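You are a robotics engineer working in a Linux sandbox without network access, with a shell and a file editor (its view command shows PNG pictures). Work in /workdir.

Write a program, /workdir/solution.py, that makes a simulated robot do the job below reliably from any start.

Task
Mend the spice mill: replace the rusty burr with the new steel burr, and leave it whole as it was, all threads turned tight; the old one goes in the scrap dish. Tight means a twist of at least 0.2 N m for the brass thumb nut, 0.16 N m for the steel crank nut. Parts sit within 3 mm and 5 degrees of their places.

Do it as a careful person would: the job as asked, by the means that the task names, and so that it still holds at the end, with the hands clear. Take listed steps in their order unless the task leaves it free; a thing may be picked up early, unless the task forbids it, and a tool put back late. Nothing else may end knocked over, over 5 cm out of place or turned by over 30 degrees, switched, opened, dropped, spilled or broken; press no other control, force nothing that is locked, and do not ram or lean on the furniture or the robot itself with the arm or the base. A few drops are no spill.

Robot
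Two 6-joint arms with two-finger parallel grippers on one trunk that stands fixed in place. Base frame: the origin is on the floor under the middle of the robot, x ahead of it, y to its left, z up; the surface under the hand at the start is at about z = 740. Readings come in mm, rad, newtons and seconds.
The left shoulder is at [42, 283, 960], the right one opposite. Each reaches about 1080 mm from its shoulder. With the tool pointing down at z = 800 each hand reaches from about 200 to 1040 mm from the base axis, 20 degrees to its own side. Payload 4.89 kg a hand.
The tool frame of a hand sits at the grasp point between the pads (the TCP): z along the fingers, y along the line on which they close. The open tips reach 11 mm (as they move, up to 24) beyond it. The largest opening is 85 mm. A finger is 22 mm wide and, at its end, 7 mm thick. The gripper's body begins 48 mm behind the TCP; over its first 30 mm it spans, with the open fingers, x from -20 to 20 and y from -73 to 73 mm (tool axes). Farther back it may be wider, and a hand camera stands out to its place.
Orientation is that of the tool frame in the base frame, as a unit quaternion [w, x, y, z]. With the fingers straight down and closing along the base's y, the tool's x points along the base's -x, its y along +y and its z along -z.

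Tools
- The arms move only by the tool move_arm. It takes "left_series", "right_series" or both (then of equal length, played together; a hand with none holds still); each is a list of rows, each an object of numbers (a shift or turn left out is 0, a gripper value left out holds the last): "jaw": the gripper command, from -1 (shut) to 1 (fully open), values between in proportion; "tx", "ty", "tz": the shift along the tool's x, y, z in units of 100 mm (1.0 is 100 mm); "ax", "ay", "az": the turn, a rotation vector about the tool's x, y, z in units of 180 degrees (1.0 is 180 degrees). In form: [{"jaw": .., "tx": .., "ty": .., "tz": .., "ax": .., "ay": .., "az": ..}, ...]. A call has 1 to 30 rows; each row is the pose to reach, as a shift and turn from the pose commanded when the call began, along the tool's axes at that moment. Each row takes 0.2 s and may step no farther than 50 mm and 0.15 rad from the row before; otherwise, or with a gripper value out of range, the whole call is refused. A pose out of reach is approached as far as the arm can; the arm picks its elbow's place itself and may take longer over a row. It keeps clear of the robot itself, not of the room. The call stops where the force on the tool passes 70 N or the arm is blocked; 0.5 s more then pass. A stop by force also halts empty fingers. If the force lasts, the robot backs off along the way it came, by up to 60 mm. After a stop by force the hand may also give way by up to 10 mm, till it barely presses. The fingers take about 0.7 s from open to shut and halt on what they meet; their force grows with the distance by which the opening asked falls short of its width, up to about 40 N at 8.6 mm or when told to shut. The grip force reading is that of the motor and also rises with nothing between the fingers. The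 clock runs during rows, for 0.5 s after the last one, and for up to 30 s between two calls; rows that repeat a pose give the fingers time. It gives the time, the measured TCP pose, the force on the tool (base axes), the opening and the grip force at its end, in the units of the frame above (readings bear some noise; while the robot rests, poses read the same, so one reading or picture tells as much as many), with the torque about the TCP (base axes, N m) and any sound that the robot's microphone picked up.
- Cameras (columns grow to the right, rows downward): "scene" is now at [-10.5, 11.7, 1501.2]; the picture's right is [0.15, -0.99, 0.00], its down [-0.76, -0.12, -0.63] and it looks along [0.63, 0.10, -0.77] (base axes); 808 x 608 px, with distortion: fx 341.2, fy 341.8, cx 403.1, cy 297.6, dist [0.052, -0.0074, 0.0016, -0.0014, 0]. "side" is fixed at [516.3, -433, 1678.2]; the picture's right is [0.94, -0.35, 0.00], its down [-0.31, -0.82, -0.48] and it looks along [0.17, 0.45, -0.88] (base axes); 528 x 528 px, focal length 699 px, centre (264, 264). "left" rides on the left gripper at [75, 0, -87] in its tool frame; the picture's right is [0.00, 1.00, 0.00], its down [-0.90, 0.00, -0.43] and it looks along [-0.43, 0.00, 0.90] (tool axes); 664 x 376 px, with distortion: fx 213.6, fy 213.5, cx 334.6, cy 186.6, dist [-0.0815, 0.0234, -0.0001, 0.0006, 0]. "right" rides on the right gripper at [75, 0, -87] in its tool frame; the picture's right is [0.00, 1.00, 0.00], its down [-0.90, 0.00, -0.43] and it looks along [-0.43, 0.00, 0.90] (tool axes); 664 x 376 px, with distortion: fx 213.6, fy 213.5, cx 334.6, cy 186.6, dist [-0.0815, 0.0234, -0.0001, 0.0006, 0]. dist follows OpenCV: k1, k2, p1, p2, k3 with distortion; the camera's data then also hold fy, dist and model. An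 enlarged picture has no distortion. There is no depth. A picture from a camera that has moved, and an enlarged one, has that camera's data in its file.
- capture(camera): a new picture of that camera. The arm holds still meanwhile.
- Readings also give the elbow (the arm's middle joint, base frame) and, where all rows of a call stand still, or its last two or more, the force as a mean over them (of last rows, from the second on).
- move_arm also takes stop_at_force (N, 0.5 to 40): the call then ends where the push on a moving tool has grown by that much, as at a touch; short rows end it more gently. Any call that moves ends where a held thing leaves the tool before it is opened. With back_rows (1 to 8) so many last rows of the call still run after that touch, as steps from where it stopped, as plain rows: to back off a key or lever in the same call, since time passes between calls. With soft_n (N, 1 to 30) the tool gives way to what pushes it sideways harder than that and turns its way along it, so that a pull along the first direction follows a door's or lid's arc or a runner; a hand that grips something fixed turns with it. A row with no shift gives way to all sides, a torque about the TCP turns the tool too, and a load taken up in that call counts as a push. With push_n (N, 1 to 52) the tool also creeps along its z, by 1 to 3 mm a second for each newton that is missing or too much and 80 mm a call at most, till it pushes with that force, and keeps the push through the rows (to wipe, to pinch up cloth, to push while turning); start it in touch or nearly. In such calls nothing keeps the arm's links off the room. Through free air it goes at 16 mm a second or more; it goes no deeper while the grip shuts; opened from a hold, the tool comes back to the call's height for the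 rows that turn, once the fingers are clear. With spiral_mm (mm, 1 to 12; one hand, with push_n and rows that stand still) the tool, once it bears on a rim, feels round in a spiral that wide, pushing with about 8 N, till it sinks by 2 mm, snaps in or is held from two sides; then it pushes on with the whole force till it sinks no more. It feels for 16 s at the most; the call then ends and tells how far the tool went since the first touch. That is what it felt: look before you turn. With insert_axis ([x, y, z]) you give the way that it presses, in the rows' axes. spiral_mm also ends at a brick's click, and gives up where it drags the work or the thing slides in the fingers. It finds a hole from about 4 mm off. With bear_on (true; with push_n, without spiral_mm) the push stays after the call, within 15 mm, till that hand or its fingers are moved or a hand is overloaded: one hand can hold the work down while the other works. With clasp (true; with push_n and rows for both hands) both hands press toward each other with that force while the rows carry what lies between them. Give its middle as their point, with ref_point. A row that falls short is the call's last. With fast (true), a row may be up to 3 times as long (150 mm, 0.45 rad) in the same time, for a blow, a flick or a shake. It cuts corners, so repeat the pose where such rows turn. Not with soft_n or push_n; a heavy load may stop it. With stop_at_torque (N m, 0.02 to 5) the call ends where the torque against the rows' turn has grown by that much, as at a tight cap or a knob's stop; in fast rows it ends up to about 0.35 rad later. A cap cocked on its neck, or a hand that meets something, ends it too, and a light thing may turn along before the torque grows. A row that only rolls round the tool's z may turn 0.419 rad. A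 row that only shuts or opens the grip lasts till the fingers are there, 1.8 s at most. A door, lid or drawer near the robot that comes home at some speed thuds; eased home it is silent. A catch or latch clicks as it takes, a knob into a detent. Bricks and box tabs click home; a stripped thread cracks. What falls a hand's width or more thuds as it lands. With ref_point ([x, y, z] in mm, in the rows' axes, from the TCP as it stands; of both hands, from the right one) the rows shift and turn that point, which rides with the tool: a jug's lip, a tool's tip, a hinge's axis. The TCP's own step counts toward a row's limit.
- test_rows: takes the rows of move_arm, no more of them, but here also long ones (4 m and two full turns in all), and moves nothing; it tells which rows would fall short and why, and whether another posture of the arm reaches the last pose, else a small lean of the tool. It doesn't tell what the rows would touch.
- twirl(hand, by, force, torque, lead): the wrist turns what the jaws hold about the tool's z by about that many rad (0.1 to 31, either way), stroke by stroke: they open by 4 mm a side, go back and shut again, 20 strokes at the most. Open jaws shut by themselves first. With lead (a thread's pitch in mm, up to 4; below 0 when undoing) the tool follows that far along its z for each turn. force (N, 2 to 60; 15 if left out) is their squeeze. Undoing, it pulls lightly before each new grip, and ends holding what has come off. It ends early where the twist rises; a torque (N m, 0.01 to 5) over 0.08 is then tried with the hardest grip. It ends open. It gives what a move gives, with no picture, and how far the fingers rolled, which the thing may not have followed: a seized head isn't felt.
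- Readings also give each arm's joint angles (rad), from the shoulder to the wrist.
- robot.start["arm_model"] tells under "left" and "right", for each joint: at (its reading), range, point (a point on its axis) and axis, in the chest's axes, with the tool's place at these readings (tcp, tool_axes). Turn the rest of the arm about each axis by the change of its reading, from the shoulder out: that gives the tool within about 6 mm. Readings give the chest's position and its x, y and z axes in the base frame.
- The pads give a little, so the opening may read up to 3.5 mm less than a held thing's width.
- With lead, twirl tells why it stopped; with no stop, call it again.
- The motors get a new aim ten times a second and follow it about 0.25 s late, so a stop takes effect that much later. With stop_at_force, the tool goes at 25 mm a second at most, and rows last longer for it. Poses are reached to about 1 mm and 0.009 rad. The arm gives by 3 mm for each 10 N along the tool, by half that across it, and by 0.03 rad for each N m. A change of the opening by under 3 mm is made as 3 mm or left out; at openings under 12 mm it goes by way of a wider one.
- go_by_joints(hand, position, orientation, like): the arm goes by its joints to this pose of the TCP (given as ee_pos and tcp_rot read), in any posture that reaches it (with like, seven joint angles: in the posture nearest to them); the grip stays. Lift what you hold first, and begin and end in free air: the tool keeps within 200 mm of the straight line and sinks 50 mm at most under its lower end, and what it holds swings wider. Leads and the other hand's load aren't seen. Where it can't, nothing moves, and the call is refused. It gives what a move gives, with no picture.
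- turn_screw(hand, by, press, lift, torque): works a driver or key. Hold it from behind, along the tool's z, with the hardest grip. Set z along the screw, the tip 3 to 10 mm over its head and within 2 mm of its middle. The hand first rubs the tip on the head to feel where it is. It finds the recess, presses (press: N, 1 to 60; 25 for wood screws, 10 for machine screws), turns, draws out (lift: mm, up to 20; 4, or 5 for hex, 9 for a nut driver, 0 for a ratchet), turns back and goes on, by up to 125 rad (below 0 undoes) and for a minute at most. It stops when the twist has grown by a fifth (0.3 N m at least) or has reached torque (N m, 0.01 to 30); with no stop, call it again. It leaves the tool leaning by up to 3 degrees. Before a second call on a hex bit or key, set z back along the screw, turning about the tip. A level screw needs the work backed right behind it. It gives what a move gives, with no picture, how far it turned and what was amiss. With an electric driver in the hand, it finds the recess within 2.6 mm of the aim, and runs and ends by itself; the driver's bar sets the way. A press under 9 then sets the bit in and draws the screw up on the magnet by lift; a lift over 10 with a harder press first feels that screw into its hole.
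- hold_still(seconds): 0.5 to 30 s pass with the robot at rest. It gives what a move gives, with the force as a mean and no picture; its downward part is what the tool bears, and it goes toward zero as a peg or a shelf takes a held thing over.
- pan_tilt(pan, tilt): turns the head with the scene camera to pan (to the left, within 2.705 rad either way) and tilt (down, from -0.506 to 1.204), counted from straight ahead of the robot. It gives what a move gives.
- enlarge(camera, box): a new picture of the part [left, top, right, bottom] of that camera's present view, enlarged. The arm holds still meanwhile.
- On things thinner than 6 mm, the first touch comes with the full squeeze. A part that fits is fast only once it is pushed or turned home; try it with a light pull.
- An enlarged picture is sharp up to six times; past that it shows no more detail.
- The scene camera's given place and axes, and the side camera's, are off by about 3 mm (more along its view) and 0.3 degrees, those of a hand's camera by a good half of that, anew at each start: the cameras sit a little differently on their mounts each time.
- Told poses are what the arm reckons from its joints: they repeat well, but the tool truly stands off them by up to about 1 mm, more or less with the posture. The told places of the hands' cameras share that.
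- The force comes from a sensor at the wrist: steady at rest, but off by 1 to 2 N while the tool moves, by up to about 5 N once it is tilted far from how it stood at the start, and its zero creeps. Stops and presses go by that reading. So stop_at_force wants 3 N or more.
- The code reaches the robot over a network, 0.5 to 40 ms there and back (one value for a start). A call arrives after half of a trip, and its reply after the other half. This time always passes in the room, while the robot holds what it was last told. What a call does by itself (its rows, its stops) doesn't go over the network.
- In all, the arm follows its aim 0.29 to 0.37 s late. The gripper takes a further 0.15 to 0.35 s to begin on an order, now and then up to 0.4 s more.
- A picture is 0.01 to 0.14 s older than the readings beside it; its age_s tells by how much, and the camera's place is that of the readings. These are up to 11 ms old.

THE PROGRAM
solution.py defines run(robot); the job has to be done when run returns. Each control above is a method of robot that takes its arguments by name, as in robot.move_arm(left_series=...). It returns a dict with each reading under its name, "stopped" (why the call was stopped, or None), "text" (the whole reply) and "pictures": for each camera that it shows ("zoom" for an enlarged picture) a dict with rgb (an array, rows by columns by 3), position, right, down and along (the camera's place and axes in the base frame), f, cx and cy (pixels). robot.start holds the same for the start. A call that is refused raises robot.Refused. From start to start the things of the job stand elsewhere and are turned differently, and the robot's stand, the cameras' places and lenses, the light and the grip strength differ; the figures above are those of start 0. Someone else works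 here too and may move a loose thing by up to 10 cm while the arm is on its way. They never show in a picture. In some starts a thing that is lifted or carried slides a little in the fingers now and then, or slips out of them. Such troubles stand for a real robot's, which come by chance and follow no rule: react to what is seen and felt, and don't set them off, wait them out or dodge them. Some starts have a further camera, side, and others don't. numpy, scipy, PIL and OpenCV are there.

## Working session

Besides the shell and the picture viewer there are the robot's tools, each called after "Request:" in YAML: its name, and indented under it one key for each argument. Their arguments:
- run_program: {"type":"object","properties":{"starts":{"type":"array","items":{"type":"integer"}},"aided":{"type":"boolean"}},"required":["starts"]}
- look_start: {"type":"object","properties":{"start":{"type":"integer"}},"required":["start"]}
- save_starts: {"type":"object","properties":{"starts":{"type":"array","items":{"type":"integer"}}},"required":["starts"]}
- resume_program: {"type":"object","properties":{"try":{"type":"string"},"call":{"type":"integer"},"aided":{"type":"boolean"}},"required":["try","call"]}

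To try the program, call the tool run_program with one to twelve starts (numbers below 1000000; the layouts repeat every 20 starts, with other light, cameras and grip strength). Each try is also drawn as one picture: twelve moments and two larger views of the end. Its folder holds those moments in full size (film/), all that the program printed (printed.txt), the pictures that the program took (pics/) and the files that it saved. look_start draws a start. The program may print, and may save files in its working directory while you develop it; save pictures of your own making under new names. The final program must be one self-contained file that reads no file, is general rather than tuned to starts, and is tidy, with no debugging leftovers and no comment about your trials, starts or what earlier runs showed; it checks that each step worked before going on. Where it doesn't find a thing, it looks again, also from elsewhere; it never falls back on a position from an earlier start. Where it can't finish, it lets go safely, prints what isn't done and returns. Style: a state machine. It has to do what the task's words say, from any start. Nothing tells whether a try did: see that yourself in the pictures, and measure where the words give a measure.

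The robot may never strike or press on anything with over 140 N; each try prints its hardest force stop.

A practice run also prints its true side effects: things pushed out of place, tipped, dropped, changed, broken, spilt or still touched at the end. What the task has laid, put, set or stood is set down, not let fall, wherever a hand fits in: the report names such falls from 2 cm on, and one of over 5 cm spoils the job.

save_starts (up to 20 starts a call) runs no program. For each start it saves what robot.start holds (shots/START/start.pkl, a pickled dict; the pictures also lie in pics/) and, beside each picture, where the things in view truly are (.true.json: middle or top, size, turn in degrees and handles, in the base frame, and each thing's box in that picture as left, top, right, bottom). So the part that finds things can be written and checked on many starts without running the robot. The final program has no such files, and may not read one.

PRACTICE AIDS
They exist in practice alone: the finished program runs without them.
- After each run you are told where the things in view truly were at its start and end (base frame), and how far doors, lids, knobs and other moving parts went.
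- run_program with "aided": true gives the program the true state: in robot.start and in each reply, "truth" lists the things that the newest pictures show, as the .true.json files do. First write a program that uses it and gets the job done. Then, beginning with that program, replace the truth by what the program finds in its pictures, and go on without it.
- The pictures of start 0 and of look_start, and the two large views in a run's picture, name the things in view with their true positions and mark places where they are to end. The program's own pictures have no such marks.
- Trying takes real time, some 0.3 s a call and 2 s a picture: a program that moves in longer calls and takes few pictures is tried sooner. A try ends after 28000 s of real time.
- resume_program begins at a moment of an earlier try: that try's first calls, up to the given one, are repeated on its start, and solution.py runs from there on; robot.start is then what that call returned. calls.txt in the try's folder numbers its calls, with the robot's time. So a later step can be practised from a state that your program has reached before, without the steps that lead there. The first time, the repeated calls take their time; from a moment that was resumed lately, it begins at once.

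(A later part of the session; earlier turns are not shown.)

```bash
cd /workdir; cat dev/parts/55_workplace.py
```

```text
# ---------------------------------------------------------------- getting about and finding things

CEILING = TABLE_Z + 330
BOARD_TOP = 8.0
DOUBTFUL, SURE = 0.43, 0.56     # support of a match


class Workplace:
    """The robot at the table."""

    def __init__(self, robot):
        self.robot = robot
        self.world = World()
        self.arms = Arm(robot, "left"), Arm(robot, "right")

    # Getting about

    def held(self):
        """The solids in the hand, in the tool frame."""
        return [solid for part in self.world.parts if part.in_hand is not None
                for solid in placed(part.solids, part.in_hand)]

    def body(self, tool, opening):
        return self.arm.body(tool, opening) + placed(self.held(), tool)

    def travel(self, goal, opening=None):
        """Takes the hand to the goal, going no higher than the things on the way demand."""
        arm, obstacles = self.arm, self.world.obstacles()
        height = max(arm.aim[2, 3], goal[2, 3])
        while True:
            corners = [raised(tool, height - tool[2, 3]) for tool in (arm.aim, goal)]
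            bodies = (self.body(tool, max(arm.opening, opening or 0))
                      for tool in [corners[0], *arm.way(*corners, 25.0, 0.25)])
            if height > CEILING or all(lowest(body) > TABLE_Z + 20 and gap(body, obstacles, 14) >= 14
                                       for body in bodies):
                break
            height += 25
        if height - goal[2, 3] > 40:
            arm.move(*corners, opening=opening, brisk=not arm.holding)
            arm.move(goal, step=30.0)
        else:
            arm.move(*corners, goal, opening=opening, brisk=not arm.holding)

    def park(self, arm):
        """Takes an empty hand up and out of the way."""
        rest = arm.rolled([430, arm.outboard * 600, CEILING + 50], 0)
        arm.move(raised(arm.aim, max(CEILING - arm.aim[2, 3], 0)), rest, brisk=True)

    def arm_for(self, point):
        """An arm that reaches this point from above, the one in use first."""
        return next((arm for arm in (self.arm, *self.arms) if arm.reaches_down(point)), self.arm)

    def use(self, arm):
        if arm is not self.arm:
            self.park(self.arm)
            self.arm = arm
        if not arm.calibrated and arm.reaches_down(carry(self.world.mill, 300 * UP)):
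            self.calibrate()

    # Taking pictures

    def views_around(self, point, height, zoom, rolls=(-1.4, 0, 1.4)):
        """Pictures of a point from several sides, with the hand about this high over it."""
        arm, views, obstacles = self.arm, [], self.world.obstacles()
        inward = unit((arm.base - point) * [1, 1, 0])
        opening = None if arm.holding else 85
        for roll in sorted(rolls, reverse=arm.roll_of(arm.aim) > 0):
            tools = (arm.rolled(point + (height + lift) * UP + shift * inward, roll)
                     for lift in (0, 60, 120) for shift in (0, -60, 60, 120, 200))
            tool = next((tool for tool in tools if arm.reaches(tool)
                         and gap(self.body(tool, opening or arm.opening), obstacles) > 20), None)
            if tool is not None:
                self.travel(tool, opening)
                views.append(arm.look(point if zoom > 1 else None, zoom, self.held()))
        return views

    def look_at(self, part, at):
        """A picture of a part and what is around it, from where the hand is."""
        close = part.radius < 50 and apart(at, self.world.mill) > 110
        return self.arm.look(part.middle(at), 2.5 if close else 1.6, self.held())

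    def overviews(self):
        """Sets of pictures of the whole table, the scene camera's first: those at hand, then new ones."""
        robot, pictures = self.robot, self.robot.start["pictures"]
        yield [View(pictures["scene"])] + [View(pictures[arm.side], arm.mount, placed(gripper(85), arm.at))
                                           for arm in self.arms]
        for pan, side, roll in ((0.0, 250, 0.0), (0.3, 420, 1.5), (-0.3, 150, -1.5)):
            views = []
            for arm in self.arms:
                arm.move(raised(arm.aim, max(CEILING - arm.aim[2, 3], 0)),
                         arm.rolled([560, arm.outboard * side, CEILING + 70], arm.outboard * roll), opening=85)
                views.append(arm.look())
                self.park(arm)
            robot.pan_tilt(pan=pan, tilt=0.88)
            yield [View(robot.capture(camera="scene")["pictures"]["scene"]), *views]

    # The mill and the things around it

    def read_overview(self, views):
        """Finds what is still unknown of the mill, the leaflet, the table, the dish and the board."""
        world = self.world
        if world.mill is None:
            bare = world.assembly(world.crank, world.old_burr)
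            match = best_of(search(bare, yaws(FLAT, math.pi, 0.13), views, (250, 900, -450, 600), 10))
            if match.support < 0.33:
                return
            world.mill = match.pose
            self.sight_crank(views)
        if world.leaflet is None:
            match = best_of(search(LEAFLET, yaws(FLAT @ pose(yaw=-math.pi / 2), 2.0, 0.07), views,
                                   (550, 1250, -450, 650), 14, world.solids()))
            world.leaflet = match.pose if match.support > 0.33 else None
        world.table = TableMap(views[0], world.mill[:3, 3], world.solids())
        if world.dish is None:
            world.dish = self.search_flat(DISH, views, world.table.area)
        if world.board is None:
            world.board = self.search_flat(BOARD, views, world.table.area)

    def search_flat(self, solids, views, area):
        """Finds the white dish or the blue board by outline and colour. Gives its pose, or None."""
        world = self.world
        others = world.solids(solids)
        inside = np.array([(x, y, 6.0) for x in (-45, -30, 30, 45) for y in (-25, 0, 25)])
        for match in search(solids, yaws(FLAT, math.pi, 0.15), views, area, 8, others, count=14):
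            colour = colour_at(views, carry(match.pose, inside), others)
            if match.support > 0.33 and colour is not None:
                red, _, blue = colour - world.table.wood
                if (red > 0 and blue - red > 0.3) if solids is DISH else (red < -0.3 and blue - red > 0.7):
                    return match.pose
        return None

    def sight_crank(self, views):
        """Finds which way the crank points on the mill, and with it the square of the burr."""
        world, crank = self.world, self.world.crank
        rests = yaws(pose(z=TABLE_Z + crank.seat[2, 3]), math.tau, 0.08)
        match = best_of(fit(CRANK, guess, views, 6, (2, 2, 0.5, 0.01, 0.01, 1), world.solids(crank))
                        for guess in guesses(CRANK, rests, views, around(world.mill, 2), 4))
        for part in (crank, world.old_burr, world.new_burr):
            part.seat = pose(z=part.seat[2, 3], yaw=yaw_of(inverse(world.mill) @ match.pose))
        return match.support > 0.4

    def calibrate(self):
        """Works out how the hand's camera sits on its mount, from pictures all round the mill."""
        arm, world = self.arm, self.world
        for _ in range(3):
            views = []
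            for roll, side, height in ((-2.3, 0, 265), (-0.8, 35, 300), (0.8, -35, 300), (2.3, 0, 265)):
                tool = arm.rolled(carry(world.mill, height * UP), roll) @ pose(y=side)
                if arm.reaches(tool):
                    self.travel(tool, 85)
                    views.append(arm.look(carry(world.mill, 130 * UP), 1.5))
            match = fit(world.assembly(), world.mill, views, 7, mount=arm.mount)
            if match.support > 0.55:
                world.mill, arm.calibrated = match.pose, True
                return views
            arm.mount[:] = np.eye(4)
            self.search_mill()
        raise Impasse("the mill can't be seen clearly")

    def sight_mill(self, views):
        """Updates the mill's pose from pictures, or else searches for it. Tells whether it had stayed put."""
        world = self.world
        match = fit(world.assembly(), world.mill, views, 4)
        if match.support < 0.65:
            match = best_of([match, *(fit(world.assembly(), match.pose, views, reach) for reach in (4, 12))])
        if match.support < 0.45:
            self.search_mill()
            return False
        stayed = apart(match.pose, world.mill) < 6
        world.mill = match.pose
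        return stayed

    def search_mill(self):
        arm, world = self.arm, self.world
        arm.move(raised(arm.aim, max(CEILING - arm.aim[2, 3], 0)))
        for radius, rolls in ((130, (-1.2, 1.2)), (300, (-2.4, 0, 2.4))):
            views = self.views_around(world.mill[:3, 3], 370, 1, rolls)
            rests = yaws(FLAT @ rotation(world.mill), math.pi, 0.13)
            match = best_of(search(world.assembly(), rests, views, around(world.mill, radius), 8))
            if match.support > 0.36:
                world.mill = match.pose
                return
        raise Impasse("the mill can't be found")

    def sight_dish(self, view):
        """Updates the dish's pose from a picture, or else searches for it. Tells whether it had stayed put."""
        world, before = self.world, self.world.dish
        match = fit(DISH, before, [view], 10, others=world.solids(DISH))
        if match.support > 0.5:
            world.dish = match.pose
            return apart(match.pose, before) < 12
        for radius, height in ((130, 230), (300, 330)):
            views = self.views_around(before[:3, 3], height, 1, (-1.2, 1.2))
            found = self.search_flat(DISH, views, around(before, radius))
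            if found is not None:
                world.dish = found
                return False
        raise Impasse("the scrap dish can't be found")

    # Loose parts

    def sight_loose(self, part, guess):
        """Looks for a loose part where it should be. Notes its pose, or that it is lost."""
        view = self.look_at(part, guess)
        match = fit(part.solids, guess, [view], 5, ON_TABLE, self.world.solids(part))
        if match.support > (DOUBTFUL if apart(match.pose, guess) < 1.5 else SURE):
            part.pose = match.pose
        else:
            part.lose(guess)

    def is_twin(self, part, at, views):
        """Whether a thing of the part's shape at this pose is in truth another part."""
        world, centre = self.world, part.holds[0].centre
        known = [carry(world.pose_of(other), other.holds[0].centre) for other in world.parts
                 if other is not part and world.pose_of(other) is not None]
        if any(np.linalg.norm(point - carry(at, centre)) < 8 for point in known):
            return True
        colour = colour_at(views, carry(at, ring(0, 0.3 * part.width, -8, 8).points + centre))
        redness = 0 if colour is None else (colour - world.table.wood) @ [1, -1, 0]
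        return apart(at, world.mill) > 10 and not part.redness[0] < redness < part.redness[1]

    def levelled(self, part, match, views):
        """The match with the part upright, if the pictures bear that out about as well."""
        if tilt_of(match.pose) > 0.2:
            return match
        upright = fit(part.solids, pose(*match.pose[:3, 3], yaw_of(match.pose)), views, 3, LEVEL, self.world.solids())
        if upright.pose[2, 3] < TABLE_Z + 2.5:
            upright.pose[2, 3] = TABLE_Z
        return upright if upright.support > match.support - 0.04 else match

    def examine(self, part, guess):
        """The best match of a part near a guess, in close pictures from several sides."""
        others, middle = self.world.solids(), part.middle(guess)
        level = max(lowest(placed(part.solids, guess)), TABLE_Z)
        views = self.views_around(middle, middle[2] - level + 80, 2.2 if part.radius < 50 else 1.5)
        match = best_of([fit(part.solids, guess, views, 5, LOOSE, others), *search(
            part.solids, part.rests(level), views, around(pose(*middle), 15), 2 + part.radius / 50, others, LOOSE)])
        return Match(guess) if self.is_twin(part, match.pose, views) else self.levelled(part, match, views)

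    def sightings_on_top(self, part, views, level, area):
        """Searches pictures for the part lying at this height, and examines what they show."""
        rests = part.rests(level) + part.rests(level + BOARD_TOP, upright_only=True)
        matches = search(part.solids, rests, views, area, 4 + part.radius / 40, self.world.solids(), LOOSE, 10)
        distinct = [match for k, match in enumerate(matches)
                    if match.support > 0.3 and all(apart(match.pose, other.pose) > 12 for other in matches[:k])]
        for match in distinct[:3]:
            yield self.examine(part, match.pose)

    def sightings_on_mill(self, part):
        """Looks for the part on its own spindle or stud, and then on the mill's top."""
        world = self.world
        for _ in range(2):
            views = self.views_around(carry(world.mill, 130 * UP), 160, 1.5, (-2, 0, 2))
            if self.sight_mill(views):
                break
        seat = world.seat_of(part)
        rests = [rest for lift in (0, 6, 12)
                 for rest in yaws(pose(z=seat[2, 3] + lift), part.period, 2 / max(part.radius / 4, 8))]
        match = best_of(fit(part.solids, guess, views, 5, LOOSE, world.solids())
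                        for guess in guesses(part.solids, rests, views, around(seat, 8), 3))
        yield self.levelled(part, match, views)
        yield from self.sightings_on_top(part, views, TABLE_Z + PLATE_TOP, around(world.mill, 100))

    def sightings(self, part):
        """Matches of a lost part, first from where it was last seen and then from all over the table."""
        world = self.world
        last = next(at for at in (part.last_seen, world.board, world.mill) if at is not None)
        if part.last_seen is not None and apart(last, world.mill) < 150:
            yield from self.sightings_on_mill(part)
        x0, x1, y0, y1 = world.table.area
        sweep = [pose(x, y) for y in np.arange(y0 + 170, y1, 300) for x in (x0 + 150, x0 + 450)]
        for place in [last, *sorted(sweep, key=lambda place: apart(place, last))]:
            point = np.array([*place[:2, 3], TABLE_Z])
            self.use(self.arm_for(point + 270 * UP))
            yield from self.sightings_on_top(part, self.views_around(point, 270, 1.5), TABLE_Z, around(place, 170))

    def hunt(self, part):
        """Searches for a lost part until it is seen for sure, and notes where it is."""
        best = Match(np.eye(4))
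        for match in self.sightings(part):
            best = best_of([best, match])
            if best.support > SURE:
                break
        if best.support < DOUBTFUL:
            raise Impasse(f"the {part.name} can't be found")
        off = inverse(self.world.seat_of(part)) @ best.pose
        fits = part.turns or (off[2, 3] < 3 and abs(wrap(yaw_of(off), part.period)) < 0.15)
        if fits and apart(off, FLAT) < 3 and tilt_of(off) < 0.15:
            part.on_mill, part.lift = True, float(np.clip(off[2, 3], 0, part.turns))
        else:
            part.pose = best.pose
```

```bash
cd /workdir; cat dev/parts/60_job.py
```

```text
# ---------------------------------------------------------------- the job

class State(Enum):
    SURVEY = auto()
    NEXT_STEP = auto()
    LOCATE = auto()
    APPROACH = auto()
    UNSCREW = auto()
    PICK = auto()
    SET_DOWN = auto()
    FIT_IN = auto()
    ALIGN = auto()
    SCREW_ON = auto()
    RECOVER = auto()
    CHECK = auto()
    GIVE_UP = auto()
    DONE = auto()


class Goal(Enum):
    TABLE = "set aside"
    DISH = "put in the scrap dish"
    MILL = "fitted to the mill"


STROKE = 5.5                    # the wrist's roll in one stroke on a nut
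LEAD = PITCH * STROKE / math.tau
NUT_SLACK = 9.0
PATIENCE = 60                   # states that one step may take


class Job(Workplace):
    """A state machine: each state is the method of its name, which returns the next state."""

    def __init__(self, robot):
        super().__init__(robot)
        world = self.world
        outer = [world.steel_nut, world.crank, *world.brass_nuts, world.hopper]
        self.steps = [*[(part, Goal.TABLE) for part in outer], (world.old_burr, Goal.DISH),
                      *[(part, Goal.MILL) for part in (world.new_burr, *reversed(outer))]]
        self.part, self.goal = self.steps[0]
        self.errand = self.goal     # where the part is taken now; the table may be a stop on its way
        self.grasp = None
        self.surveyed = self.checked = False
        self.patience = PATIENCE
        self.trouble = "too many tries"

    def run(self):
        state = State.SURVEY
        while state is not State.DONE:
            self.patience -= 1
            try:
                state = getattr(self, state.name.lower())() if self.patience > 0 else self.give_up()
            except (Setback, self.robot.Refused) as setback:
                print(f"{self.part.name}: {setback}")
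                self.trouble, state = str(setback), State.RECOVER
            except Exception as impasse:
                self.trouble, state = str(impasse), State.GIVE_UP

    # Planning

    def survey(self):
        """Finds the mill, the dish, the new burr and all that is in the way."""
        world = self.world
        for views in self.overviews():
            self.read_overview(views)
            if world.dish is not None and world.leaflet is not None:
                break
        if world.dish is None:
            raise Impasse(f"the {'mill' if world.mill is None else 'scrap dish'} can't be found")
        self.park(self.arms[1])
        if not self.sight_crank(self.calibrate()):
            raise Setback("the crank isn't seen on the mill")
        if world.new_burr.lost:
            self.hunt(world.new_burr)
        world.table = TableMap(views[0], world.mill[:3, 3], world.solids())
        self.surveyed = True
        return State.NEXT_STEP

    def is_done(self, part, goal):
        if goal is Goal.TABLE:
            return self.world.on_table(part)
        return part.settled and (part.on_mill if goal is Goal.MILL else self.world.in_dish(part))

    def next_step(self):
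        while self.steps and self.is_done(*self.steps[0]):
            self.steps.pop(0)
            self.patience = PATIENCE
        if not self.steps:
            return State.CHECK
        self.part, self.goal = self.steps[0]
        return State.LOCATE if self.part.lost else State.APPROACH

    def locate(self):
        self.hunt(self.part)
        return State.NEXT_STEP

    def last_stop(self):
        """A point over the place where the part is to end."""
        world = self.world
        return carry(world.dish, 200 * UP) if self.part is world.old_burr else carry(world.mill, 300 * UP)

    def choose_grasp(self):
        """Sets the arm, the grasp and the errand."""
        world, part = self.world, self.part
        at = world.pose_of(part)
        grip = carry(at, part.grip_z * UP)
        for arm in sorted(self.arms, key=lambda arm: not arm.reaches_down(grip, grip + 150 * UP, self.last_stop())):
            self.errand = self.goal if arm.reaches_down(self.last_stop()) else Goal.TABLE
            if part.on_mill and part.turns and arm.reaches_down(grip):
                tool = arm.rolled(grip, STROKE / 2 if self.goal is Goal.MILL else -STROKE / 2)
                self.grasp = Grasp(inverse(at) @ tool, part.holds[0], resting(part.solids))
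            else:
                self.grasp = grasp_from_above(world, arm, part, self.errand is Goal.MILL)
            if self.grasp is None and not part.on_mill:
                self.errand = Goal.TABLE
                self.grasp = grasp_from_above(world, arm, part, False) or grasp_aslant(world, arm, part)
            if self.grasp is not None:
                self.use(arm)
                return
        raise Setback("no hand has room to grasp it")

    def tools_for(self, targets):
        """Tool poses within reach that bring the held part to one of these poses, the least roll first."""
        arm = self.arm
        tools = [target @ inverse(self.part.in_hand) for target in targets]
        return sorted((tool for tool in tools if arm.reaches(tool, raised(tool, 100))),
                      key=lambda tool: abs(arm.roll_of(tool) - 0.5 * arm.roll_of(arm.aim)))

    def place_for(self):
        """The tool pose that sets the held part in the dish or on the table, with room around it."""
        world = self.world
        if self.errand is Goal.DISH:
            places, obstacles = [raised(world.dish, DISH_FLOOR)], world.solids(DISH)
        else:
            arms = [arm for arm in (self.arm, *self.arms) if arm.reaches_down(self.last_stop())]
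            places, obstacles = world.free_places(self.part, [self.arm, *arms[:1]]), world.obstacles()
        options = []
        for rank, place in enumerate(islice(places, 30)):
            for k, tool in enumerate(self.tools_for([place @ rest for rest in yaws(self.grasp.rest, math.tau, 0.4)])):
                body = self.body(tool, self.grasp.width + SLACK)
                ends = points_on(placed(self.held(), tool))
                room = min(gap(body, obstacles, 40), world.table.to_edge_at(ends) - 20)
                options.append((room - k - 2 * rank, room, tool))
                if room >= 40:
                    break
            if options and max(room for _, room, _ in options) >= 40:
                break
        options = [option for option in options if option[1] > 12]
        if not options:
            raise Setback("there is no room to set it down")
        return max(options, key=lambda option: option[0])[2]

    # Taking a part

    def approach(self):
        """Brings the open fingers round the part as it is now seen."""
        world, part = self.world, self.part
        self.choose_grasp()
        on_thread = part.on_mill and part.turns
        self.travel(backed(world.pose_of(part) @ self.grasp.tool, HOVER),
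                    self.grasp.width + (NUT_SLACK if on_thread else SLACK))
        if part.on_mill and self.goal is Goal.MILL and not on_thread:
            return State.ALIGN
        if not part.on_mill:
            self.sight_loose(part, part.pose)
        elif not self.sight_mill([self.look_at(part, world.pose_of(part))]):
            return State.APPROACH
        if part.lost:
            return State.LOCATE
        self.reach_down(world.pose_of(part) @ self.grasp.tool)
        if on_thread:
            return State.SCREW_ON if self.goal is Goal.MILL else State.UNSCREW
        return State.PICK

    def reach_down(self, tool):
        arm = self.arm
        arm.move(backed(tool, 35))
        if arm.feel(tool, 6) and np.linalg.norm(arm.at[:3, 3] - tool[:3, 3]) > 3:
            raise Setback("the fingers touched something on the way down")

    def check_grip(self, margin=3.5):
        if abs(self.arm.opening - self.grasp.width) > margin:
            raise Setback(f"the fingers shut to {self.arm.opening:.0f} mm, not on the part")

    def unscrew(self):
        """Turns the nut stroke by stroke until it follows a light pull."""
        arm, part = self.arm, self.part
        idle = arm.force[2]
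        part.settled = False
        for _ in range(15):
            arm.turn(STROKE, LEAD, opening=0)
            self.check_grip()
            part.lift = min(part.lift + LEAD, part.turns)
            if part.lift > part.turns - 1.0:
                before, height = arm.aim, arm.at[2, 3]
                arm.feel(raised(before, 2))
                if arm.at[2, 3] > height + 1 and arm.force[2] > idle - 2.5 and not arm.feel(raised(before, 6)):
                    return self.lift_off(inverse(pointing_down(part.grip_z * UP, 0)))
                arm.move(before)
            arm.turn(-STROKE, opening=part.width + NUT_SLACK)
        raise Setback("it doesn't come off its thread")

    def pick(self):
        """Shuts the fingers, which bring the part to their middle and square to them."""
        arm, centre = self.arm, self.grasp.hold.centre
        arm.grip(0)
        self.check_grip()
        seen = inverse(arm.at) @ self.world.pose_of(self.part)
        axis = seen[:3, 2]
        squared = twist(carry(seen, centre) * [1, 0, 1], np.cross(axis, unit(axis * [1, 0, 1])))
        before = arm.aim
        if arm.feel(raised(before, 5), 8):
            arm.move(before)
            raise Setback("something holds it down")
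        return self.lift_off(squared @ rotation(seen) @ inverse(pose(*centre)))

    def lift_off(self, in_hand):
        part = self.part
        part.lose(None)
        part.in_hand, self.arm.holding = in_hand, self.grasp.width
        self.draw_up()
        return State.FIT_IN if self.errand is Goal.MILL else State.SET_DOWN

    def draw_up(self):
        """Raises the held part clear of what it stood on."""
        arm, part = self.arm, self.part
        at = arm.at @ part.in_hand
        on_peg = apart(at, self.world.seat_of(part)) < 20
        rise = TABLE_Z + part.peg_top + 16 - lowest(placed(part.solids, at)) if on_peg else 0
        arm.move(raised(arm.aim, max(rise, 25)), step=20.0)

    def sight_held(self, view):
        """Updates how the part sits in the hand from a picture. Tells whether it has slid."""
        arm, part, before = self.arm, self.part, self.part.in_hand
        view.screens = placed(gripper(arm.opening), arm.at)

        def match_from(in_hand, play):
            return fit(part.solids, arm.at @ in_hand, [view], 4, play, axes=arm.at[:3, :3])

        match = match_from(before, SLID if part.turns and tilt_of(arm.at @ DOWN) < 0.2 else SWUNG)
        if match.support < 0.52:
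            centre, down = carry(before, self.grasp.hold.centre), -arm.at[2, :3] * [1, 0, 1]
            other = best_of(match_from(pose(*centre + slide * down, pitch=swing) @ pose(*-centre) @ before, SWUNG)
                            for slide in (0, 5, 10) for swing in (0, 0.15, -0.15, 0.4, -0.4, 0.8, -0.8))
            match = other if other.support > match.support + 0.08 else match
        if match.support > 0.4:
            part.in_hand = inverse(arm.at) @ match.pose
        view.screens = placed([*gripper(arm.opening), *self.held()], arm.at)
        change = inverse(before) @ part.in_hand
        return np.linalg.norm(change[:3, 3]) > 4 or tilt_of(change) > 0.08

    # Putting it down

    def let_go(self, back=HOVER):
        self.part.in_hand = None
        self.arm.grip(self.grasp.width + 12)
        self.arm.move(backed(self.arm.aim, back))

    def set_down(self):
        """Lowers the held part by feel onto the table or into the dish."""
        arm, world, part = self.arm, self.world, self.part
        level = TABLE_Z + DISH_FLOOR * (self.errand is Goal.DISH)
        tool = self.place_for()
        self.travel(raised(tool, 45))
        view = arm.look(part.middle(arm.at @ part.in_hand), 1.3, self.held())
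        if self.sight_held(view) or self.errand is Goal.DISH and not self.sight_dish(view):
            return State.SET_DOWN
        if not arm.feel(raised(tool, -12)):
            raise Setback("it didn't touch down")
        if lowest(self.body(arm.at, arm.opening)) > level + 5:
            self.sight_held(self.look_at(part, arm.at @ part.in_hand))
        at = arm.at @ part.in_hand
        if lowest(self.body(arm.at, arm.opening)) > level + 7:
            world.table.avoid(part.middle(at))
            raise Setback("something is in the way where it should stand")
        part.lose(at)
        self.let_go()
        if tilt_of(at) < 0.6:
            part.settled = True
            self.sight_loose(part, pose(*at[:2, 3], level, yaw_of(at)))
        return State.NEXT_STEP

    def fit_in(self):
        """Lines the held part up over its seat and lowers it in by feel."""
        arm, world, part = self.arm, self.world, self.part
        seat = world.seat_of(part, part.turns * PITCH)
        tools = self.tools_for([seat @ pose(yaw=turn) for turn in seat_turns(part)])
        if not tools or tilt_of(tools[0] @ DOWN) > 0.2:
            raise Setback("it can't be brought to its seat in this grasp")
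        turn = inverse(seat) @ tools[0] @ part.in_hand
        over = TABLE_Z + part.peg_top - seat[2, 3]
        self.travel(raised(tools[0], over + 22))
        view = arm.look(carry(seat, 0.8 * over * UP), 1.6, self.held())
        slid = self.sight_held(view)
        if not self.sight_mill([view]) or slid:
            return State.FIT_IN
        seat = world.seat_of(part, part.turns * PITCH) @ turn
        arm.move(raised(seat @ inverse(part.in_hand), over + 6))
        self.lower_in(seat)
        part.on_mill, part.lift = True, part.turns * PITCH
        if part.turns:
            part.in_hand = None
            return State.SCREW_ON
        self.let_go(max(HOVER, TABLE_Z + SPINDLE_TOP + 35 - arm.at[2, 3]))
        return State.ALIGN

    def lower_in(self, seat):
        arm, part = self.arm, self.part

        def short():
            return (arm.at @ part.in_hand)[2, 3] - seat[2, 3]

        for attempt in range(7):
            arm.feel(raised(arm.aim, -max(short(), 0) - 5))
            if short() > 2.2:
                self.sight_held(self.look_at(part, arm.at @ part.in_hand))
            if short() < -4:
                raise Setback("it went past its seat")
            if short() < (3.5 if attempt else 2.2):
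                return
            if part.turns or attempt % 2 == 0:
                arm.spiral(4)
            else:
                arm.wiggle(0.04 * (attempt + 1))
        raise Setback(f"it stays {short():.0f} mm over its seat")

    def seen_off_seat(self, part, views):
        """How the part stands relative to its seat in these pictures; None if it isn't seen there."""
        seat = self.world.seat_of(part)
        turns = np.array([0, -2, 2, -4, 4]) * (0.08 if part.radius < 50 else 0.03) if part.period else [0]
        match = best_of(fit(part.solids, seat @ pose(yaw=turn), views, 2.5, ON_PEG, self.world.solids(part))
                        for turn in turns)
        off = inverse(seat) @ match.pose
        return off if match.support > 0.4 and off[2, 3] < 3.5 else None

    def align(self):
        """Checks that the part is down on its seat, and turns it the way that it was."""
        arm, world, part = self.arm, self.world, self.part
        for last_look in (False, False, True):
            views = [self.look_at(part, world.seat_of(part))]
            if not self.sight_mill(views):
                return State.APPROACH
            if part is world.new_burr:
                views.append(arm.look(carry(world.seat_of(part), 70 * UP), 5))
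            off = self.seen_off_seat(part, views)
            if off is None:
                raise Setback("it isn't down on its seat")
            if last_look or abs(yaw_of(off)) < (0.03 if part is world.new_burr else 0.06):
                break
            hover = arm.aim
            self.reach_down(pointing_down(carry(world.seat_of(part), part.grip_z * UP), yaw_of(hover @ DOWN)))
            arm.turn(-yaw_of(off), opening=0, rate=0.04, stop_at_torque=0.1)
            arm.grip(part.width + 12)
            arm.move(hover)
        part.settled = True
        return State.NEXT_STEP

    def screw_on(self):
        """Runs the nut down its thread with a light grip, and tightens it."""
        arm, world, part = self.arm, self.world, self.part
        loose, snug = part.width + NUT_SLACK, part.width - 4
        arm.grip(loose)
        arm.move(arm.rolled(carry(world.pose_of(part), part.grip_z * UP), STROKE / 2), brisk=True)
        arm.grip(snug)
        self.check_grip(2.3)
        for stroke in range(15):
            rolled_from = arm.roll_of(arm.aim)
            if stroke == 0:
                met = arm.turn(-STROKE, push_n=3, stop_at_torque=0.1)
            else:
                met = arm.turn(-STROKE, -LEAD * (part.lift > -1), snug, stop_at_torque=0.08)
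            self.check_grip(2.3)
            part.lift -= PITCH * (rolled_from - arm.roll_of(arm.at)) / math.tau
            if met and self.tighten():
                break
            arm.turn(STROKE / 2 - arm.roll_of(arm.aim), opening=loose)
        else:
            self.steps.insert(0, (part, Goal.TABLE))
            raise Setback("it doesn't get tight")
        if part.lift > 2.5:
            self.steps.insert(0, (part, Goal.TABLE))
            raise Setback("it binds before its seat")
        part.lift, part.settled = 0.0, True
        arm.move(backed(arm.aim, HOVER))
        return State.NEXT_STEP

    def tighten(self):
        """Turns the nut with the hardest grip. Tells whether it twice bore more than the twist asked."""
        arm, part, borne = self.arm, self.part, 0
        arm.turn(1.9 - arm.roll_of(arm.aim), opening=part.width + NUT_SLACK)
        for margin in (0.1, 0.1, 0.04, 0.04):
            borne += bool(arm.turn(-1.0, opening=0, rate=0.06, stop_at_torque=part.torque + margin))
            arm.grip(part.width + NUT_SLACK)
            if borne == 2:
                return True
        return False

    # Trouble and the end

    def recover(self):
        """Sets a held part aside for a new grasp; else frees the hand and looks for the part anew."""
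        arm, part = self.arm, self.part
        if arm.holding:
            self.errand = Goal.TABLE
            self.draw_up()
            return State.SET_DOWN
        if not self.surveyed:
            return State.SURVEY
        if not part.lost:
            part.lose(self.world.pose_of(part) if part.in_hand is None else arm.at @ part.in_hand)
        arm.grip(max(arm.opening, (self.grasp.width if self.grasp else 0) + NUT_SLACK))
        if arm.at[2, 3] < CEILING:
            arm.move(backed(arm.aim, HOVER))
        return State.NEXT_STEP

    def check(self):
        """Looks the mill and the dish over. A nut or the old burr that isn't in place is seen to once more."""
        world = self.world
        for _ in range(2):
            views = self.views_around(carry(world.mill, 140 * UP), 150, 1.5, (-1.8, 0, 1.8))
            if self.sight_mill(views):
                break
        amiss = [(part, Goal.MILL) for part in world.parts if part.on_mill and part is not world.new_burr
                 and self.seen_off_seat(part, views) is None]
        if not self.scrap_is_in_dish():
            amiss.append((world.old_burr, Goal.DISH))
        self.steps = amiss
        if amiss and not self.checked and all(part.turns or goal is Goal.DISH for part, goal in amiss):
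            self.checked = True
            for part, goal in amiss:
                part.lose(world.seat_of(part) if goal is Goal.MILL else world.dish)
            return State.NEXT_STEP
        if amiss:
            raise Impasse("not all parts are seen in their places")
        self.park(self.arm)
        print("The mill is mended.")
        return State.DONE

    def scrap_is_in_dish(self):
        world, scrap = self.world, self.world.old_burr
        self.use(self.arm_for(carry(world.dish, 200 * UP)))
        views = self.views_around(world.dish[:3, 3], 170, 1.5, (0,))
        match = fit(scrap.solids, scrap.pose, views, 6, ON_TABLE, world.solids(scrap))
        return match.support > 0.42

    def give_up(self):
        """Puts down what the hand holds, takes the hand away and tells what is left to do."""
        arm = self.arm
        self.errand = Goal.TABLE
        for _ in range(3):
            with suppress(Exception):
                if arm.holding:
                    self.draw_up()
                    self.set_down()
        with suppress(Exception):
            if arm.holding:
                arm.feel(raised(arm.aim, TABLE_Z - arm.aim[2, 3]))
        with suppress(Exception):
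            arm.grip(max(arm.opening, 40))
            self.park(arm)
        print(f"Stopped: {self.trouble}")
        for part, goal in self.steps:
            print(f"Not done: {part.name} {goal.value}")
        return State.DONE


def run(robot):
    Job(robot).run()
```

```bash
cd /workdir; cat dev/debug_tail.py; echo ------; cat dev/lib.py; echo ------; cat dev/t19.py; echo ------; cat dev/t20.py; echo -----; cat dev/sub.py; nproc; ls runs | tail -50
```

```text
# ======================= DEBUG TAIL (development only)
import time as _time, pickle as _pickle, traceback as _tb, sys as _sys
np.set_printoptions(suppress=True, linewidth=220, precision=2)
_clock = [0.0]; _n = [0]
import builtins as _b
_out = open('debug.txt', 'w')
def print(*a, **k):
    _b.print(*a, file=_out, flush=True)
    if not str(a[0]).startswith(('   ', '==', 'mount')): _b.print('#%d' % _n[0], *[str(x)[:160] for x in a])
def _show(T): return 'None' if T is None else '(%.1f %.1f %.1f y%.1f t%.1f)' % (*T[:3, 3], math.degrees(yaw_of(T)), math.degrees(tilt_of(T)))
def _name(solids):
    for k in ('MILL','BURR','HOPPER','CRANK','STEEL_NUT','BRASS_NUT','DISH','BOARD','LEAFLET'):
        if solids[0][0] is globals()[k][0][0]: return k
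_depth = [0]; _log = []
_fit0, _search0 = fit, search
def fit(solids, start, views, *a, **k):
    m = _fit0(solids, start, views, *a, **k)
    if not _depth[0]:
        d = m.pose[:3, 3] - start[:3, 3]
        print('   fit', _name(solids), _show(m.pose), 'sup %.2f' % m.support, 'd', d, 'dyaw %.1f' % math.degrees(wrap(yaw_of(m.pose) - yaw_of(start))), 'pics', [getattr(v, 'n', -1) for v in views])
        _log.append((_name(solids), start, m.pose, m.support, [getattr(v, 'n', -1) for v in views], [v.mount.copy() for v in views]))
    return m
def search(solids, rests, views, *a, **k):
    _depth[0] += 1; t = _time.process_time()
    try: ms = _search0(solids, rests, views, *a, **k)
    finally: _depth[0] -= 1
    print('   search', _name(solids), '%.0fs' % (_time.process_time() - t), ['%s %.2f' % (_show(m.pose), m.support) for m in ms[:3]], 'pics', [getattr(v, 'n', -1) for v in views])
    return ms
_look0, _play0 = Arm.look, Arm.play
def _look(self, *a, **k):
    v = _look0(self, *a, **k); v.n = _n[0]; _looks[_n[0]] = (self.side, self.at.copy(), self.opening); return v
_is0 = Workplace.is_twin
def _is(self, part, at, views):
    r = _is0(self, part, at, views)
    c = colour_at(views, carry(at, ring(0, 0.3 * part.width, -8, 8).points + part.holds[0].centre))
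    print('   is_twin', part.name, _show(at), None if c is None else c - self.world.table.wood, r)
    return r
Workplace.is_twin = _is
_cg0 = Job.choose_grasp
def _cg(self):
    _cg0(self); g = self.grasp; t = self.world.pose_of(self.part) @ g.tool
    print('   grasp', self.arm.side, self.errand.name, _show(t @ DOWN), 'w', g.width, 'rest tilt %.0f' % math.degrees(tilt_of(g.rest)), 'place lean %.0f' % math.degrees(tilt_of(g.rest @ g.tool @ DOWN)))
Job.choose_grasp = _cg
_sh0 = Job.sight_held
def _sh(self, view):
    b = self.part.in_hand; _depth[0] += 1
    try: r = _sh0(self, view)
    finally: _depth[0] -= 1
    a = self.part.in_hand; c = a @ inverse(b)
    v = View.__new__(View); vars(v).update(vars(view)); v.screens = placed(gripper(self.arm.opening), self.arm.at)
    sup = _fit0(self.part.solids, self.arm.at @ a, [v], 1, (0.05,) * 3 + (0.001,) * 3).support
    print('   held', self.part.name, 'd', a[:3, 3] - b[:3, 3], 'turn', np.degrees(turn_of(c)), 'sup %.2f' % sup, 'pic', view.n, 'SLID' if r else '')
    return r
Job.sight_held = _sh
_looks = {}
def _play(self, rows, end=None, **o):
    try: return _play0(self, rows, end, **o)
    finally:
        if o and 'fast' not in o or end is None or _last[0]['stopped'] or 'tx' not in rows[-1]:
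            print('   #%d %.0fs %s' % (_n[0], _clock[0], self.side[0]), 'rows', len(rows), {k[:11]: v for k, v in o.items()} or '', _show(self.at @ DOWN), 'w %.2f' % self.roll_of(self.at), 'F', self.force, 'Tz %.2f' % self.torque[2], 'op', self.opening, (_last[0]['stopped'] or '')[11:75])
Arm.look, Arm.play = _look, _play
_last = [None]
class _Robot:
    def __init__(s, r): s._r = r; s.start = r.start; s.Refused = r.Refused
    def __getattr__(s, k):
        f = getattr(s._r, k)
        def g(**kw):
            _n[0] += 1
            o = f(**kw)
            if 'clock' in o:
                _clock[0] = o['clock']; _last[0] = o
                for l in o['text'].split('\n'):
                    if any(w in l for w in ('sound', 'thud', 'click', 'crack', 'heard')): print('   SOUND', l[:200])
            return o
        return g
_job = [None]
for _s in State:
    if hasattr(Job, _s.name.lower()):
        def _w(f, s):
            def g(self):
                print('== %s %s #%d %.0fs cpu %.0f' % (s.name, self.part.name, _n[0], _clock[0], _time.process_time()))
                _snap(self, s)
                if s.name in _STOP: return State.DONE
                try: return f(self)
                except (Setback, Impasse, self.robot.Refused): raise
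                except Exception: print('CRASH', _tb.format_exc()[-150:]); _out.write(_tb.format_exc()); raise
            return g
        setattr(Job, _s.name.lower(), _w(getattr(Job, _s.name.lower()), _s))
_states = {}
def _snap(job, s):
    w = job.world
    _states[_n[0], s.name] = _pickle.dumps(dict(
        parts=[dict(seat=p.seat, on_mill=p.on_mill, pose=p.pose, in_hand=p.in_hand, settled=p.settled, lift=p.lift, last_seen=p.last_seen) for p in w.parts], grasp=job.grasp and (job.grasp.tool, vars(job.grasp.hold), job.grasp.rest), errand=job.errand.name,
        world=dict(mill=w.mill, dish=w.dish, board=w.board, leaflet=w.leaflet),
        arms=[dict(mount=a.mount, calibrated=a.calibrated, aim=a.aim, holding=a.holding) for a in job.arms], arm=job.arms.index(job.arm),
        steps=[(w.parts.index(p), g.name) for p, g in job.steps], part=w.parts.index(job.part), goal=job.goal.name,
        extra={k: v for k, v in vars(job).items() if isinstance(v, (np.ndarray, bool, int, float, str))}))
_STOP = (); _RESUME = None
def run(robot):
    r = _Robot(robot); t = _time.time(); first = None
    if _RESUME:
        d = _pickle.load(open('/workdir/runs/%s/debug.pkl' % _RESUME[0], 'rb'))
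        r.start = {**d['start'], **{k: v for k, v in robot.start.items() if k not in ('pictures', 'arm_model')}}
        if 'left_ee_pos' not in robot.start: r.start.update({k: v for k, v in robot.hold_still(seconds=0.5).items() if k != 'pictures'}); _n[0] += 1
    job = Job(r); w = job.world
    if _RESUME:
        st = _pickle.loads(d['states'][_RESUME[1], _RESUME[2]]); _n[0] += _RESUME[1]
        for p, v in zip(w.parts, st['parts']): vars(p).update(v)
        vars(w).update(st['world']); w.table = TableMap.__new__(TableMap); vars(w.table).update(d['table']); w.table.clutter = shape(*[Block(*zip(l, h)) for l, h in w.table.clutter])
        for a, v in zip(job.arms, st['arms']): vars(a).update(v)
        job.arm = job.arms[st['arm']]; job.steps = [(w.parts[i], Goal[g]) for i, g in st['steps']]
        job.part, job.goal = w.parts[st['part']], Goal[st['goal']]; vars(job).update(st['extra']); job.grasp = st['grasp'] and Grasp(st['grasp'][0], Hold(**st['grasp'][1]), st['grasp'][2]); job.errand = Goal[st['errand']]
        job.survey = lambda: State[_RESUME[3] if len(_RESUME) > 3 else _RESUME[2]]
    try: job.run()
    except Exception: print('CRASH', ); _b.print(_tb.format_exc()[-900:]); _out.write(_tb.format_exc())
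    print('mount', [(a.mount[:3, 3], turn_of(a.mount) * 1000) for a in job.arms])
    print('END real %.0fs sim %.0fs' % (_time.time() - t, _clock[0]))
    start = {k: v for k, v in r.start.items() if k != 'truth'}
    _pickle.dump(dict(log=_log, looks=_looks, states=_states, table={**vars(w.table), 'clutter': [(b.low, b.high) for b, _ in w.table.clutter]} if w.table else None, start=start), open('debug.pkl', 'wb'))
------
import glob, json, pickle, time, sys, os
from PIL import Image
_src=''.join(open(f).read() for f in sorted(glob.glob('/workdir/dev/parts/*.py')))
exec(compile(_src,'src','exec'))
open('/tmp/src.py','w').write(_src)
np.set_printoptions(suppress=True,linewidth=200,precision=2)
def load(path):
    d=json.load(open(path.replace('.png','.json'))); d['rgb']=np.array(Image.open(path).convert('RGB')); return d
def tool_of(pic):
    C=np.eye(4); C[:3,:3]=np.array([pic['right'],pic['down'],pic['along']]).T; C[:3,3]=pic['position']
    M=np.eye(4); M[:3,:3]=np.array([[0,1,0],unit(np.array([-.9023,0,-.4310])),unit(np.array([-.4310,0,.9023]))]).T; M[:3,3]=75,0,-87
    return C@inverse(M)
def overlay(view,items,scale=1.0,others=(),crop=None):
    im=cv2.resize(view.rgb,None,fx=scale,fy=scale,interpolation=cv2.INTER_CUBIC)
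    cols=[(0,255,0),(255,0,255),(0,255,255),(255,0,0),(0,0,255),(255,255,0)]
    for k,sol in enumerate(items):
        P,n,w=outline(sol,view,max(1,4*view.pixel_size(sol[0][1][:3,3])/scale)); P=P[~hidden([*others,*[s for s in view.screens if not any(s[0] is t[0] for t in sol)]],P,view.eye)]
        for u in view.pixels(P):
            if abs(u).max()<3000: cv2.circle(im,tuple(int(round(a*16)) for a in ((u+.5)*scale-.5)),11,cols[k%6],-1,cv2.LINE_AA,4)
    if crop is not None:
        c=(view.pixels(np.array(crop[0],float))*scale).astype(int); h=crop[1]
        im=cv2.copyMakeBorder(im,2*h,2*h,2*h,2*h,cv2.BORDER_CONSTANT); c=np.clip(c,-h,np.array(im.shape[1::-1])-3*h)
        im=im[c[1]+h:c[1]+3*h,c[0]+h:c[0]+3*h]
    return im
def sheet(ims,out='/workdir/view/a.png',cols=2):
    h=max(i.shape[0] for i in ims); w=max(i.shape[1] for i in ims)
    ims=[cv2.copyMakeBorder(i,0,h-i.shape[0],0,w-i.shape[1],cv2.BORDER_CONSTANT) for i in ims]
    while len(ims)%cols: ims.append(ims[0]*0)
    Image.fromarray(np.vstack([np.hstack(ims[i:i+cols]) for i in range(0,len(ims),cols)])).save(out)
def show(T): return '(%.1f %.1f %.1f yaw %.1f tilt %.1f)'%(*T[:3,3],math.degrees(yaw_of(T)),math.degrees(tilt_of(T)))
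def truth(n):
    out={}
    for f in glob.glob(f'/workdir/shots/{n}/pics/*.true.json'):
        for t in json.load(open(f))['things']: out.setdefault(t['name'],t)
    return out
R=math.radians
def dbg(run): return pickle.load(open(f'/workdir/runs/{run}/debug.pkl','rb'))
def pic_path(run,n,d=None):
    d=d or dbg(run); fs=[f for f in sorted(glob.glob(f'/workdir/runs/{run}/pics/*.png'),key=lambda f:int(os.path.basename(f).split('_')[0])) if not os.path.basename(f).startswith('000') and 'scene' not in f]
    return fs[sorted(d['looks']).index(n)]
def view_of(run,n,d=None):
    d=d or dbg(run); side,at,op=d['looks'][n]
    last=pickle.loads(list(d['states'].values())[-1]); mount=last['arms'][side=='right']['mount']
    return View(load(pic_path(run,n,d)),mount,placed(gripper(op),at))
class FakeRobot:
    def __init__(s,start): s.start=start
    class Refused(Exception): pass
def job_at(run,key=None):
    d=dbg(run); job=Job(FakeRobot(d['start'])); w=job.world
    st=pickle.loads(d['states'][key] if key else list(d['states'].values())[-1])
    for p,v in zip(w.parts,st['parts']): vars(p).update(v)
    vars(w).update(st['world']); w.table=TableMap(View(d['start']['pictures']['scene']),w.mill[:3,3],w.solids()) if 'clutter' not in d['table'] else TableMap.__new__(TableMap)
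    if 'clutter' in d['table']: vars(w.table).update(d['table']); w.table.clutter=shape(*[Block(*zip(l,h)) for l,h in w.table.clutter])
    for a,v in zip(job.arms,st['arms']): vars(a).update(v)
    job.part=w.parts[st['part']]; job.goal=Goal[st['goal']]; job.arm=job.arms[st['arm']]
    if st.get('grasp'): job.grasp=Grasp(st['grasp'][0], Hold(**st['grasp'][1]), st['grasp'][2]); job.errand=Goal[st['errand']]
    return job
------
exec(open('/workdir/dev/lib.py').read())
import re
def triples(run):
    out=[];state=None
    for l in open(f'runs/{run}/debug.txt'):
        m=re.match(r'== (\w+) .*#(\d+)',l)
        if m: state=(int(m[2]),m[1])
        m=re.match(r'\s+search (BRASS_NUT|STEEL_NUT|CRANK|BURR|HOPPER).*pics \[(.*)\]',l)
        if m and state[1]=='LOCATE': out.append((state,[int(x) for x in m[2].split(',') if x.strip()]))
    d=dbg(run)
    return d,[(s,p) for s,p in out if p and d['looks'][p[0]][1][2,3]>1000]
def knots(view,blur):
    strength=np.linalg.norm(view.energy,axis=2,keepdims=True)
    soft=cv2.GaussianBlur(np.dstack([view.energy,strength])/(strength+(2*view.grain)**2),(0,0),blur)
    return soft[...,2]-np.linalg.norm(soft[...,:2],axis=2)
def blobmap(views,area,others,level=TABLE_Z):
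    g=np.mgrid[area[0]:area[1]:3.,area[2]:area[3]:3.]; cells=np.dstack([g[0],g[1],0*g[0]+level+10])
    S=[]
    for v in views:
        px=v.pixels(cells); hid=hidden([*others,*v.screens],cells.reshape(-1,3),v.eye).reshape(g[0].shape)
        ok=v.shows(px)&~ndimage.binary_dilation(hid,iterations=3)
        S.append(np.where(ok,sample(knots(v,7/v.pixel_size(cells.mean((0,1)))),px),np.nan))
    return cells,np.array(S)
if __name__=='__main__':
    ims=[]
    for run,idx in (('019_start19',0),('019_start23',1),('019_start20',0),('019_start22',0),('019_start24',0),('019_start15',0)):
        d,T=triples(run)
        if len(T)<=idx: continue
        s,p=T[idx]; job=job_at(run,s); vs=[view_of(run,n,d) for n in p]; c=d['looks'][p[0]][1]
        t=time.time(); cells,S=blobmap(vs,around(c,220),job.world.solids()); print(run,p,time.time()-t,[round(v.grain,3) for v in vs])
        with np.errstate(all='ignore'):
            m=np.nanmin(S,0)
        im=np.where(np.isnan(m)[...,None],[40,0,60],np.clip(np.nan_to_num(m)/0.3,0,1)[...,None]*[255,255,255]).astype(np.uint8)
        ortho=sample(vs[1].rgb,vs[1].pixels(cells))
        ims+=[cv2.resize(x[::-1,::-1],None,fx=2.2,fy=2.2) for x in (ortho,im)]
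    sheet(ims,cols=4)
------
exec(open('/workdir/dev/lib.py').read())
res=[]
for run in ['019_start%d'%k for k in (15,16,19,20,22,23,24,26,25)]+['018_start4','018_start9']:
    d=dbg(run); keys=list(d['states']); seen=set(); c=0
    for e in d['log']:
        if e[0] in('BURR','CRANK','HOPPER','BRASS_NUT','STEEL_NUT') and len(e[4])==3 and e[3]>0.42 and tuple(e[4]) not in seen and c<9:
            k=[k for k in keys if k[0]<=e[4][0]][-1]
            if k[1]=='CHECK': continue
            seen.add(tuple(e[4])); c+=1
            job=job_at(run,k if k[1]!='SURVEY' else keys[1]); job.world.new_burr.pose=None if k[1]=='SURVEY' else job.world.new_burr.pose
            vs=[view_of(run,n,d) for n in e[4]]
            m=fit(globals()[e[0]],e[2],vs,2,LOOSE,job.world.solids())
            print(run[-7:],e[0],e[4][0],show(m.pose),'%.2f %.2f'%(m.support,m.weakest),flush=True)
-----
def sub(p, pairs):
    p='/workdir/dev/'+p; s=open(p).read()
    for a,b in pairs:
        assert s.count(a)==1,(p,a,s.count(a))
        s=s.replace(a,b)
    open(p,'w').write(s)
def between(p, a, b, new):
    p='/workdir/dev/'+p; s=open(p).read(); assert s.count(a)==1,(a,s.count(a)); i=s.index(a); j=s.index(b,i+1) if b else len(s)
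    open(p,'w').write(s[:i]+new+s[j:])
2
002_start0
003_start0
004_start0
005_start0
006_start0
007_start0
008_start0
009_start0
010_start0
011_start0
012_start0
013_start0
014_start0
015_start0
015_start5
015_start6
016_start0
016_start1
016_start2
016_start3
017_start1
017_start5
017_start6
017_start7
018_start10
018_start11
018_start12
018_start13
018_start14
018_start4
018_start8
018_start9
019_start15
019_start16
019_start17
019_start18
019_start19
019_start20
019_start21
019_start22
019_start23
019_start24
019_start25
019_start26
```

```bash
cd /workdir; cat dev/stats.py; cat dev/seg.sh
```

```text
import sys,re,glob,numpy as np,collections
np.set_printoptions(precision=2,suppress=True)
for f in sorted(glob.glob('/workdir/runs/%s_*/debug.txt'%sys.argv[1])):
    L=open(f).read().split('\n'); st=collections.Counter(l.split()[1] for l in L if l.startswith('=='))
    sup=collections.defaultdict(list); slides=[]
    for l in L:
        m=re.match(r'\s+fit (\w+) .* sup ([\d.]+)',l)
        if m: sup[m[1]].append(float(m[2]))
        m=re.match(r'\s+held (.*) d \[(.*?)\] turn \[(.*?)\] sup ([\d.]+) pic (\d+)',l)
        if m:
            d=np.array(m[2].split(),float); t=np.array(m[3].split(),float); sup['held'].append(float(m[4]))
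            if abs(d).max()>2.2 or abs(t).max()>3.5: slides.append('%s#%s %s %s'%(m[1][:9],m[5],np.round(d,1),np.round(t)))
    print(f.split('/')[-2],'spirals',sum('spiral_mm' in l for l in L),'wiggles',sum("{'push_n': 4}" in l for l in L),{k:v for k,v in st.items() if k in('LOCATE','RECOVER','GIVE_UP')},'APP',st['APPROACH'],'med',{k[:5]:round(float(np.median(v)),2) for k,v in sup.items() if k in('MILL','held','DISH')},'minheld',min(sup['held'] or [0]))
    for s in slides: print('    ',s)
    for l in L:
        if 'SOUND' in l or (l and not l.startswith(('   ','==','mount','END','The mill'))): print('    !',l[:170])
#!/bin/bash
# seg.sh RUN FROMCALL TOCALL
awk -v a=$2 -v b=$3 '{ if (match($0,/#[0-9]+/)) n=substr($0,RSTART+1,RLENGTH-1)+0; if (n>=a && n<=b) print }' /workdir/runs/$1/debug.txt | grep -v "rows 15 \|NEXT_STEP" | sed 's/the force on the tool changed.*/F/; s/(left hand)//; s/(right hand)//; s/stop_at_for/saf/' | cut -c1-${4:-200}
```

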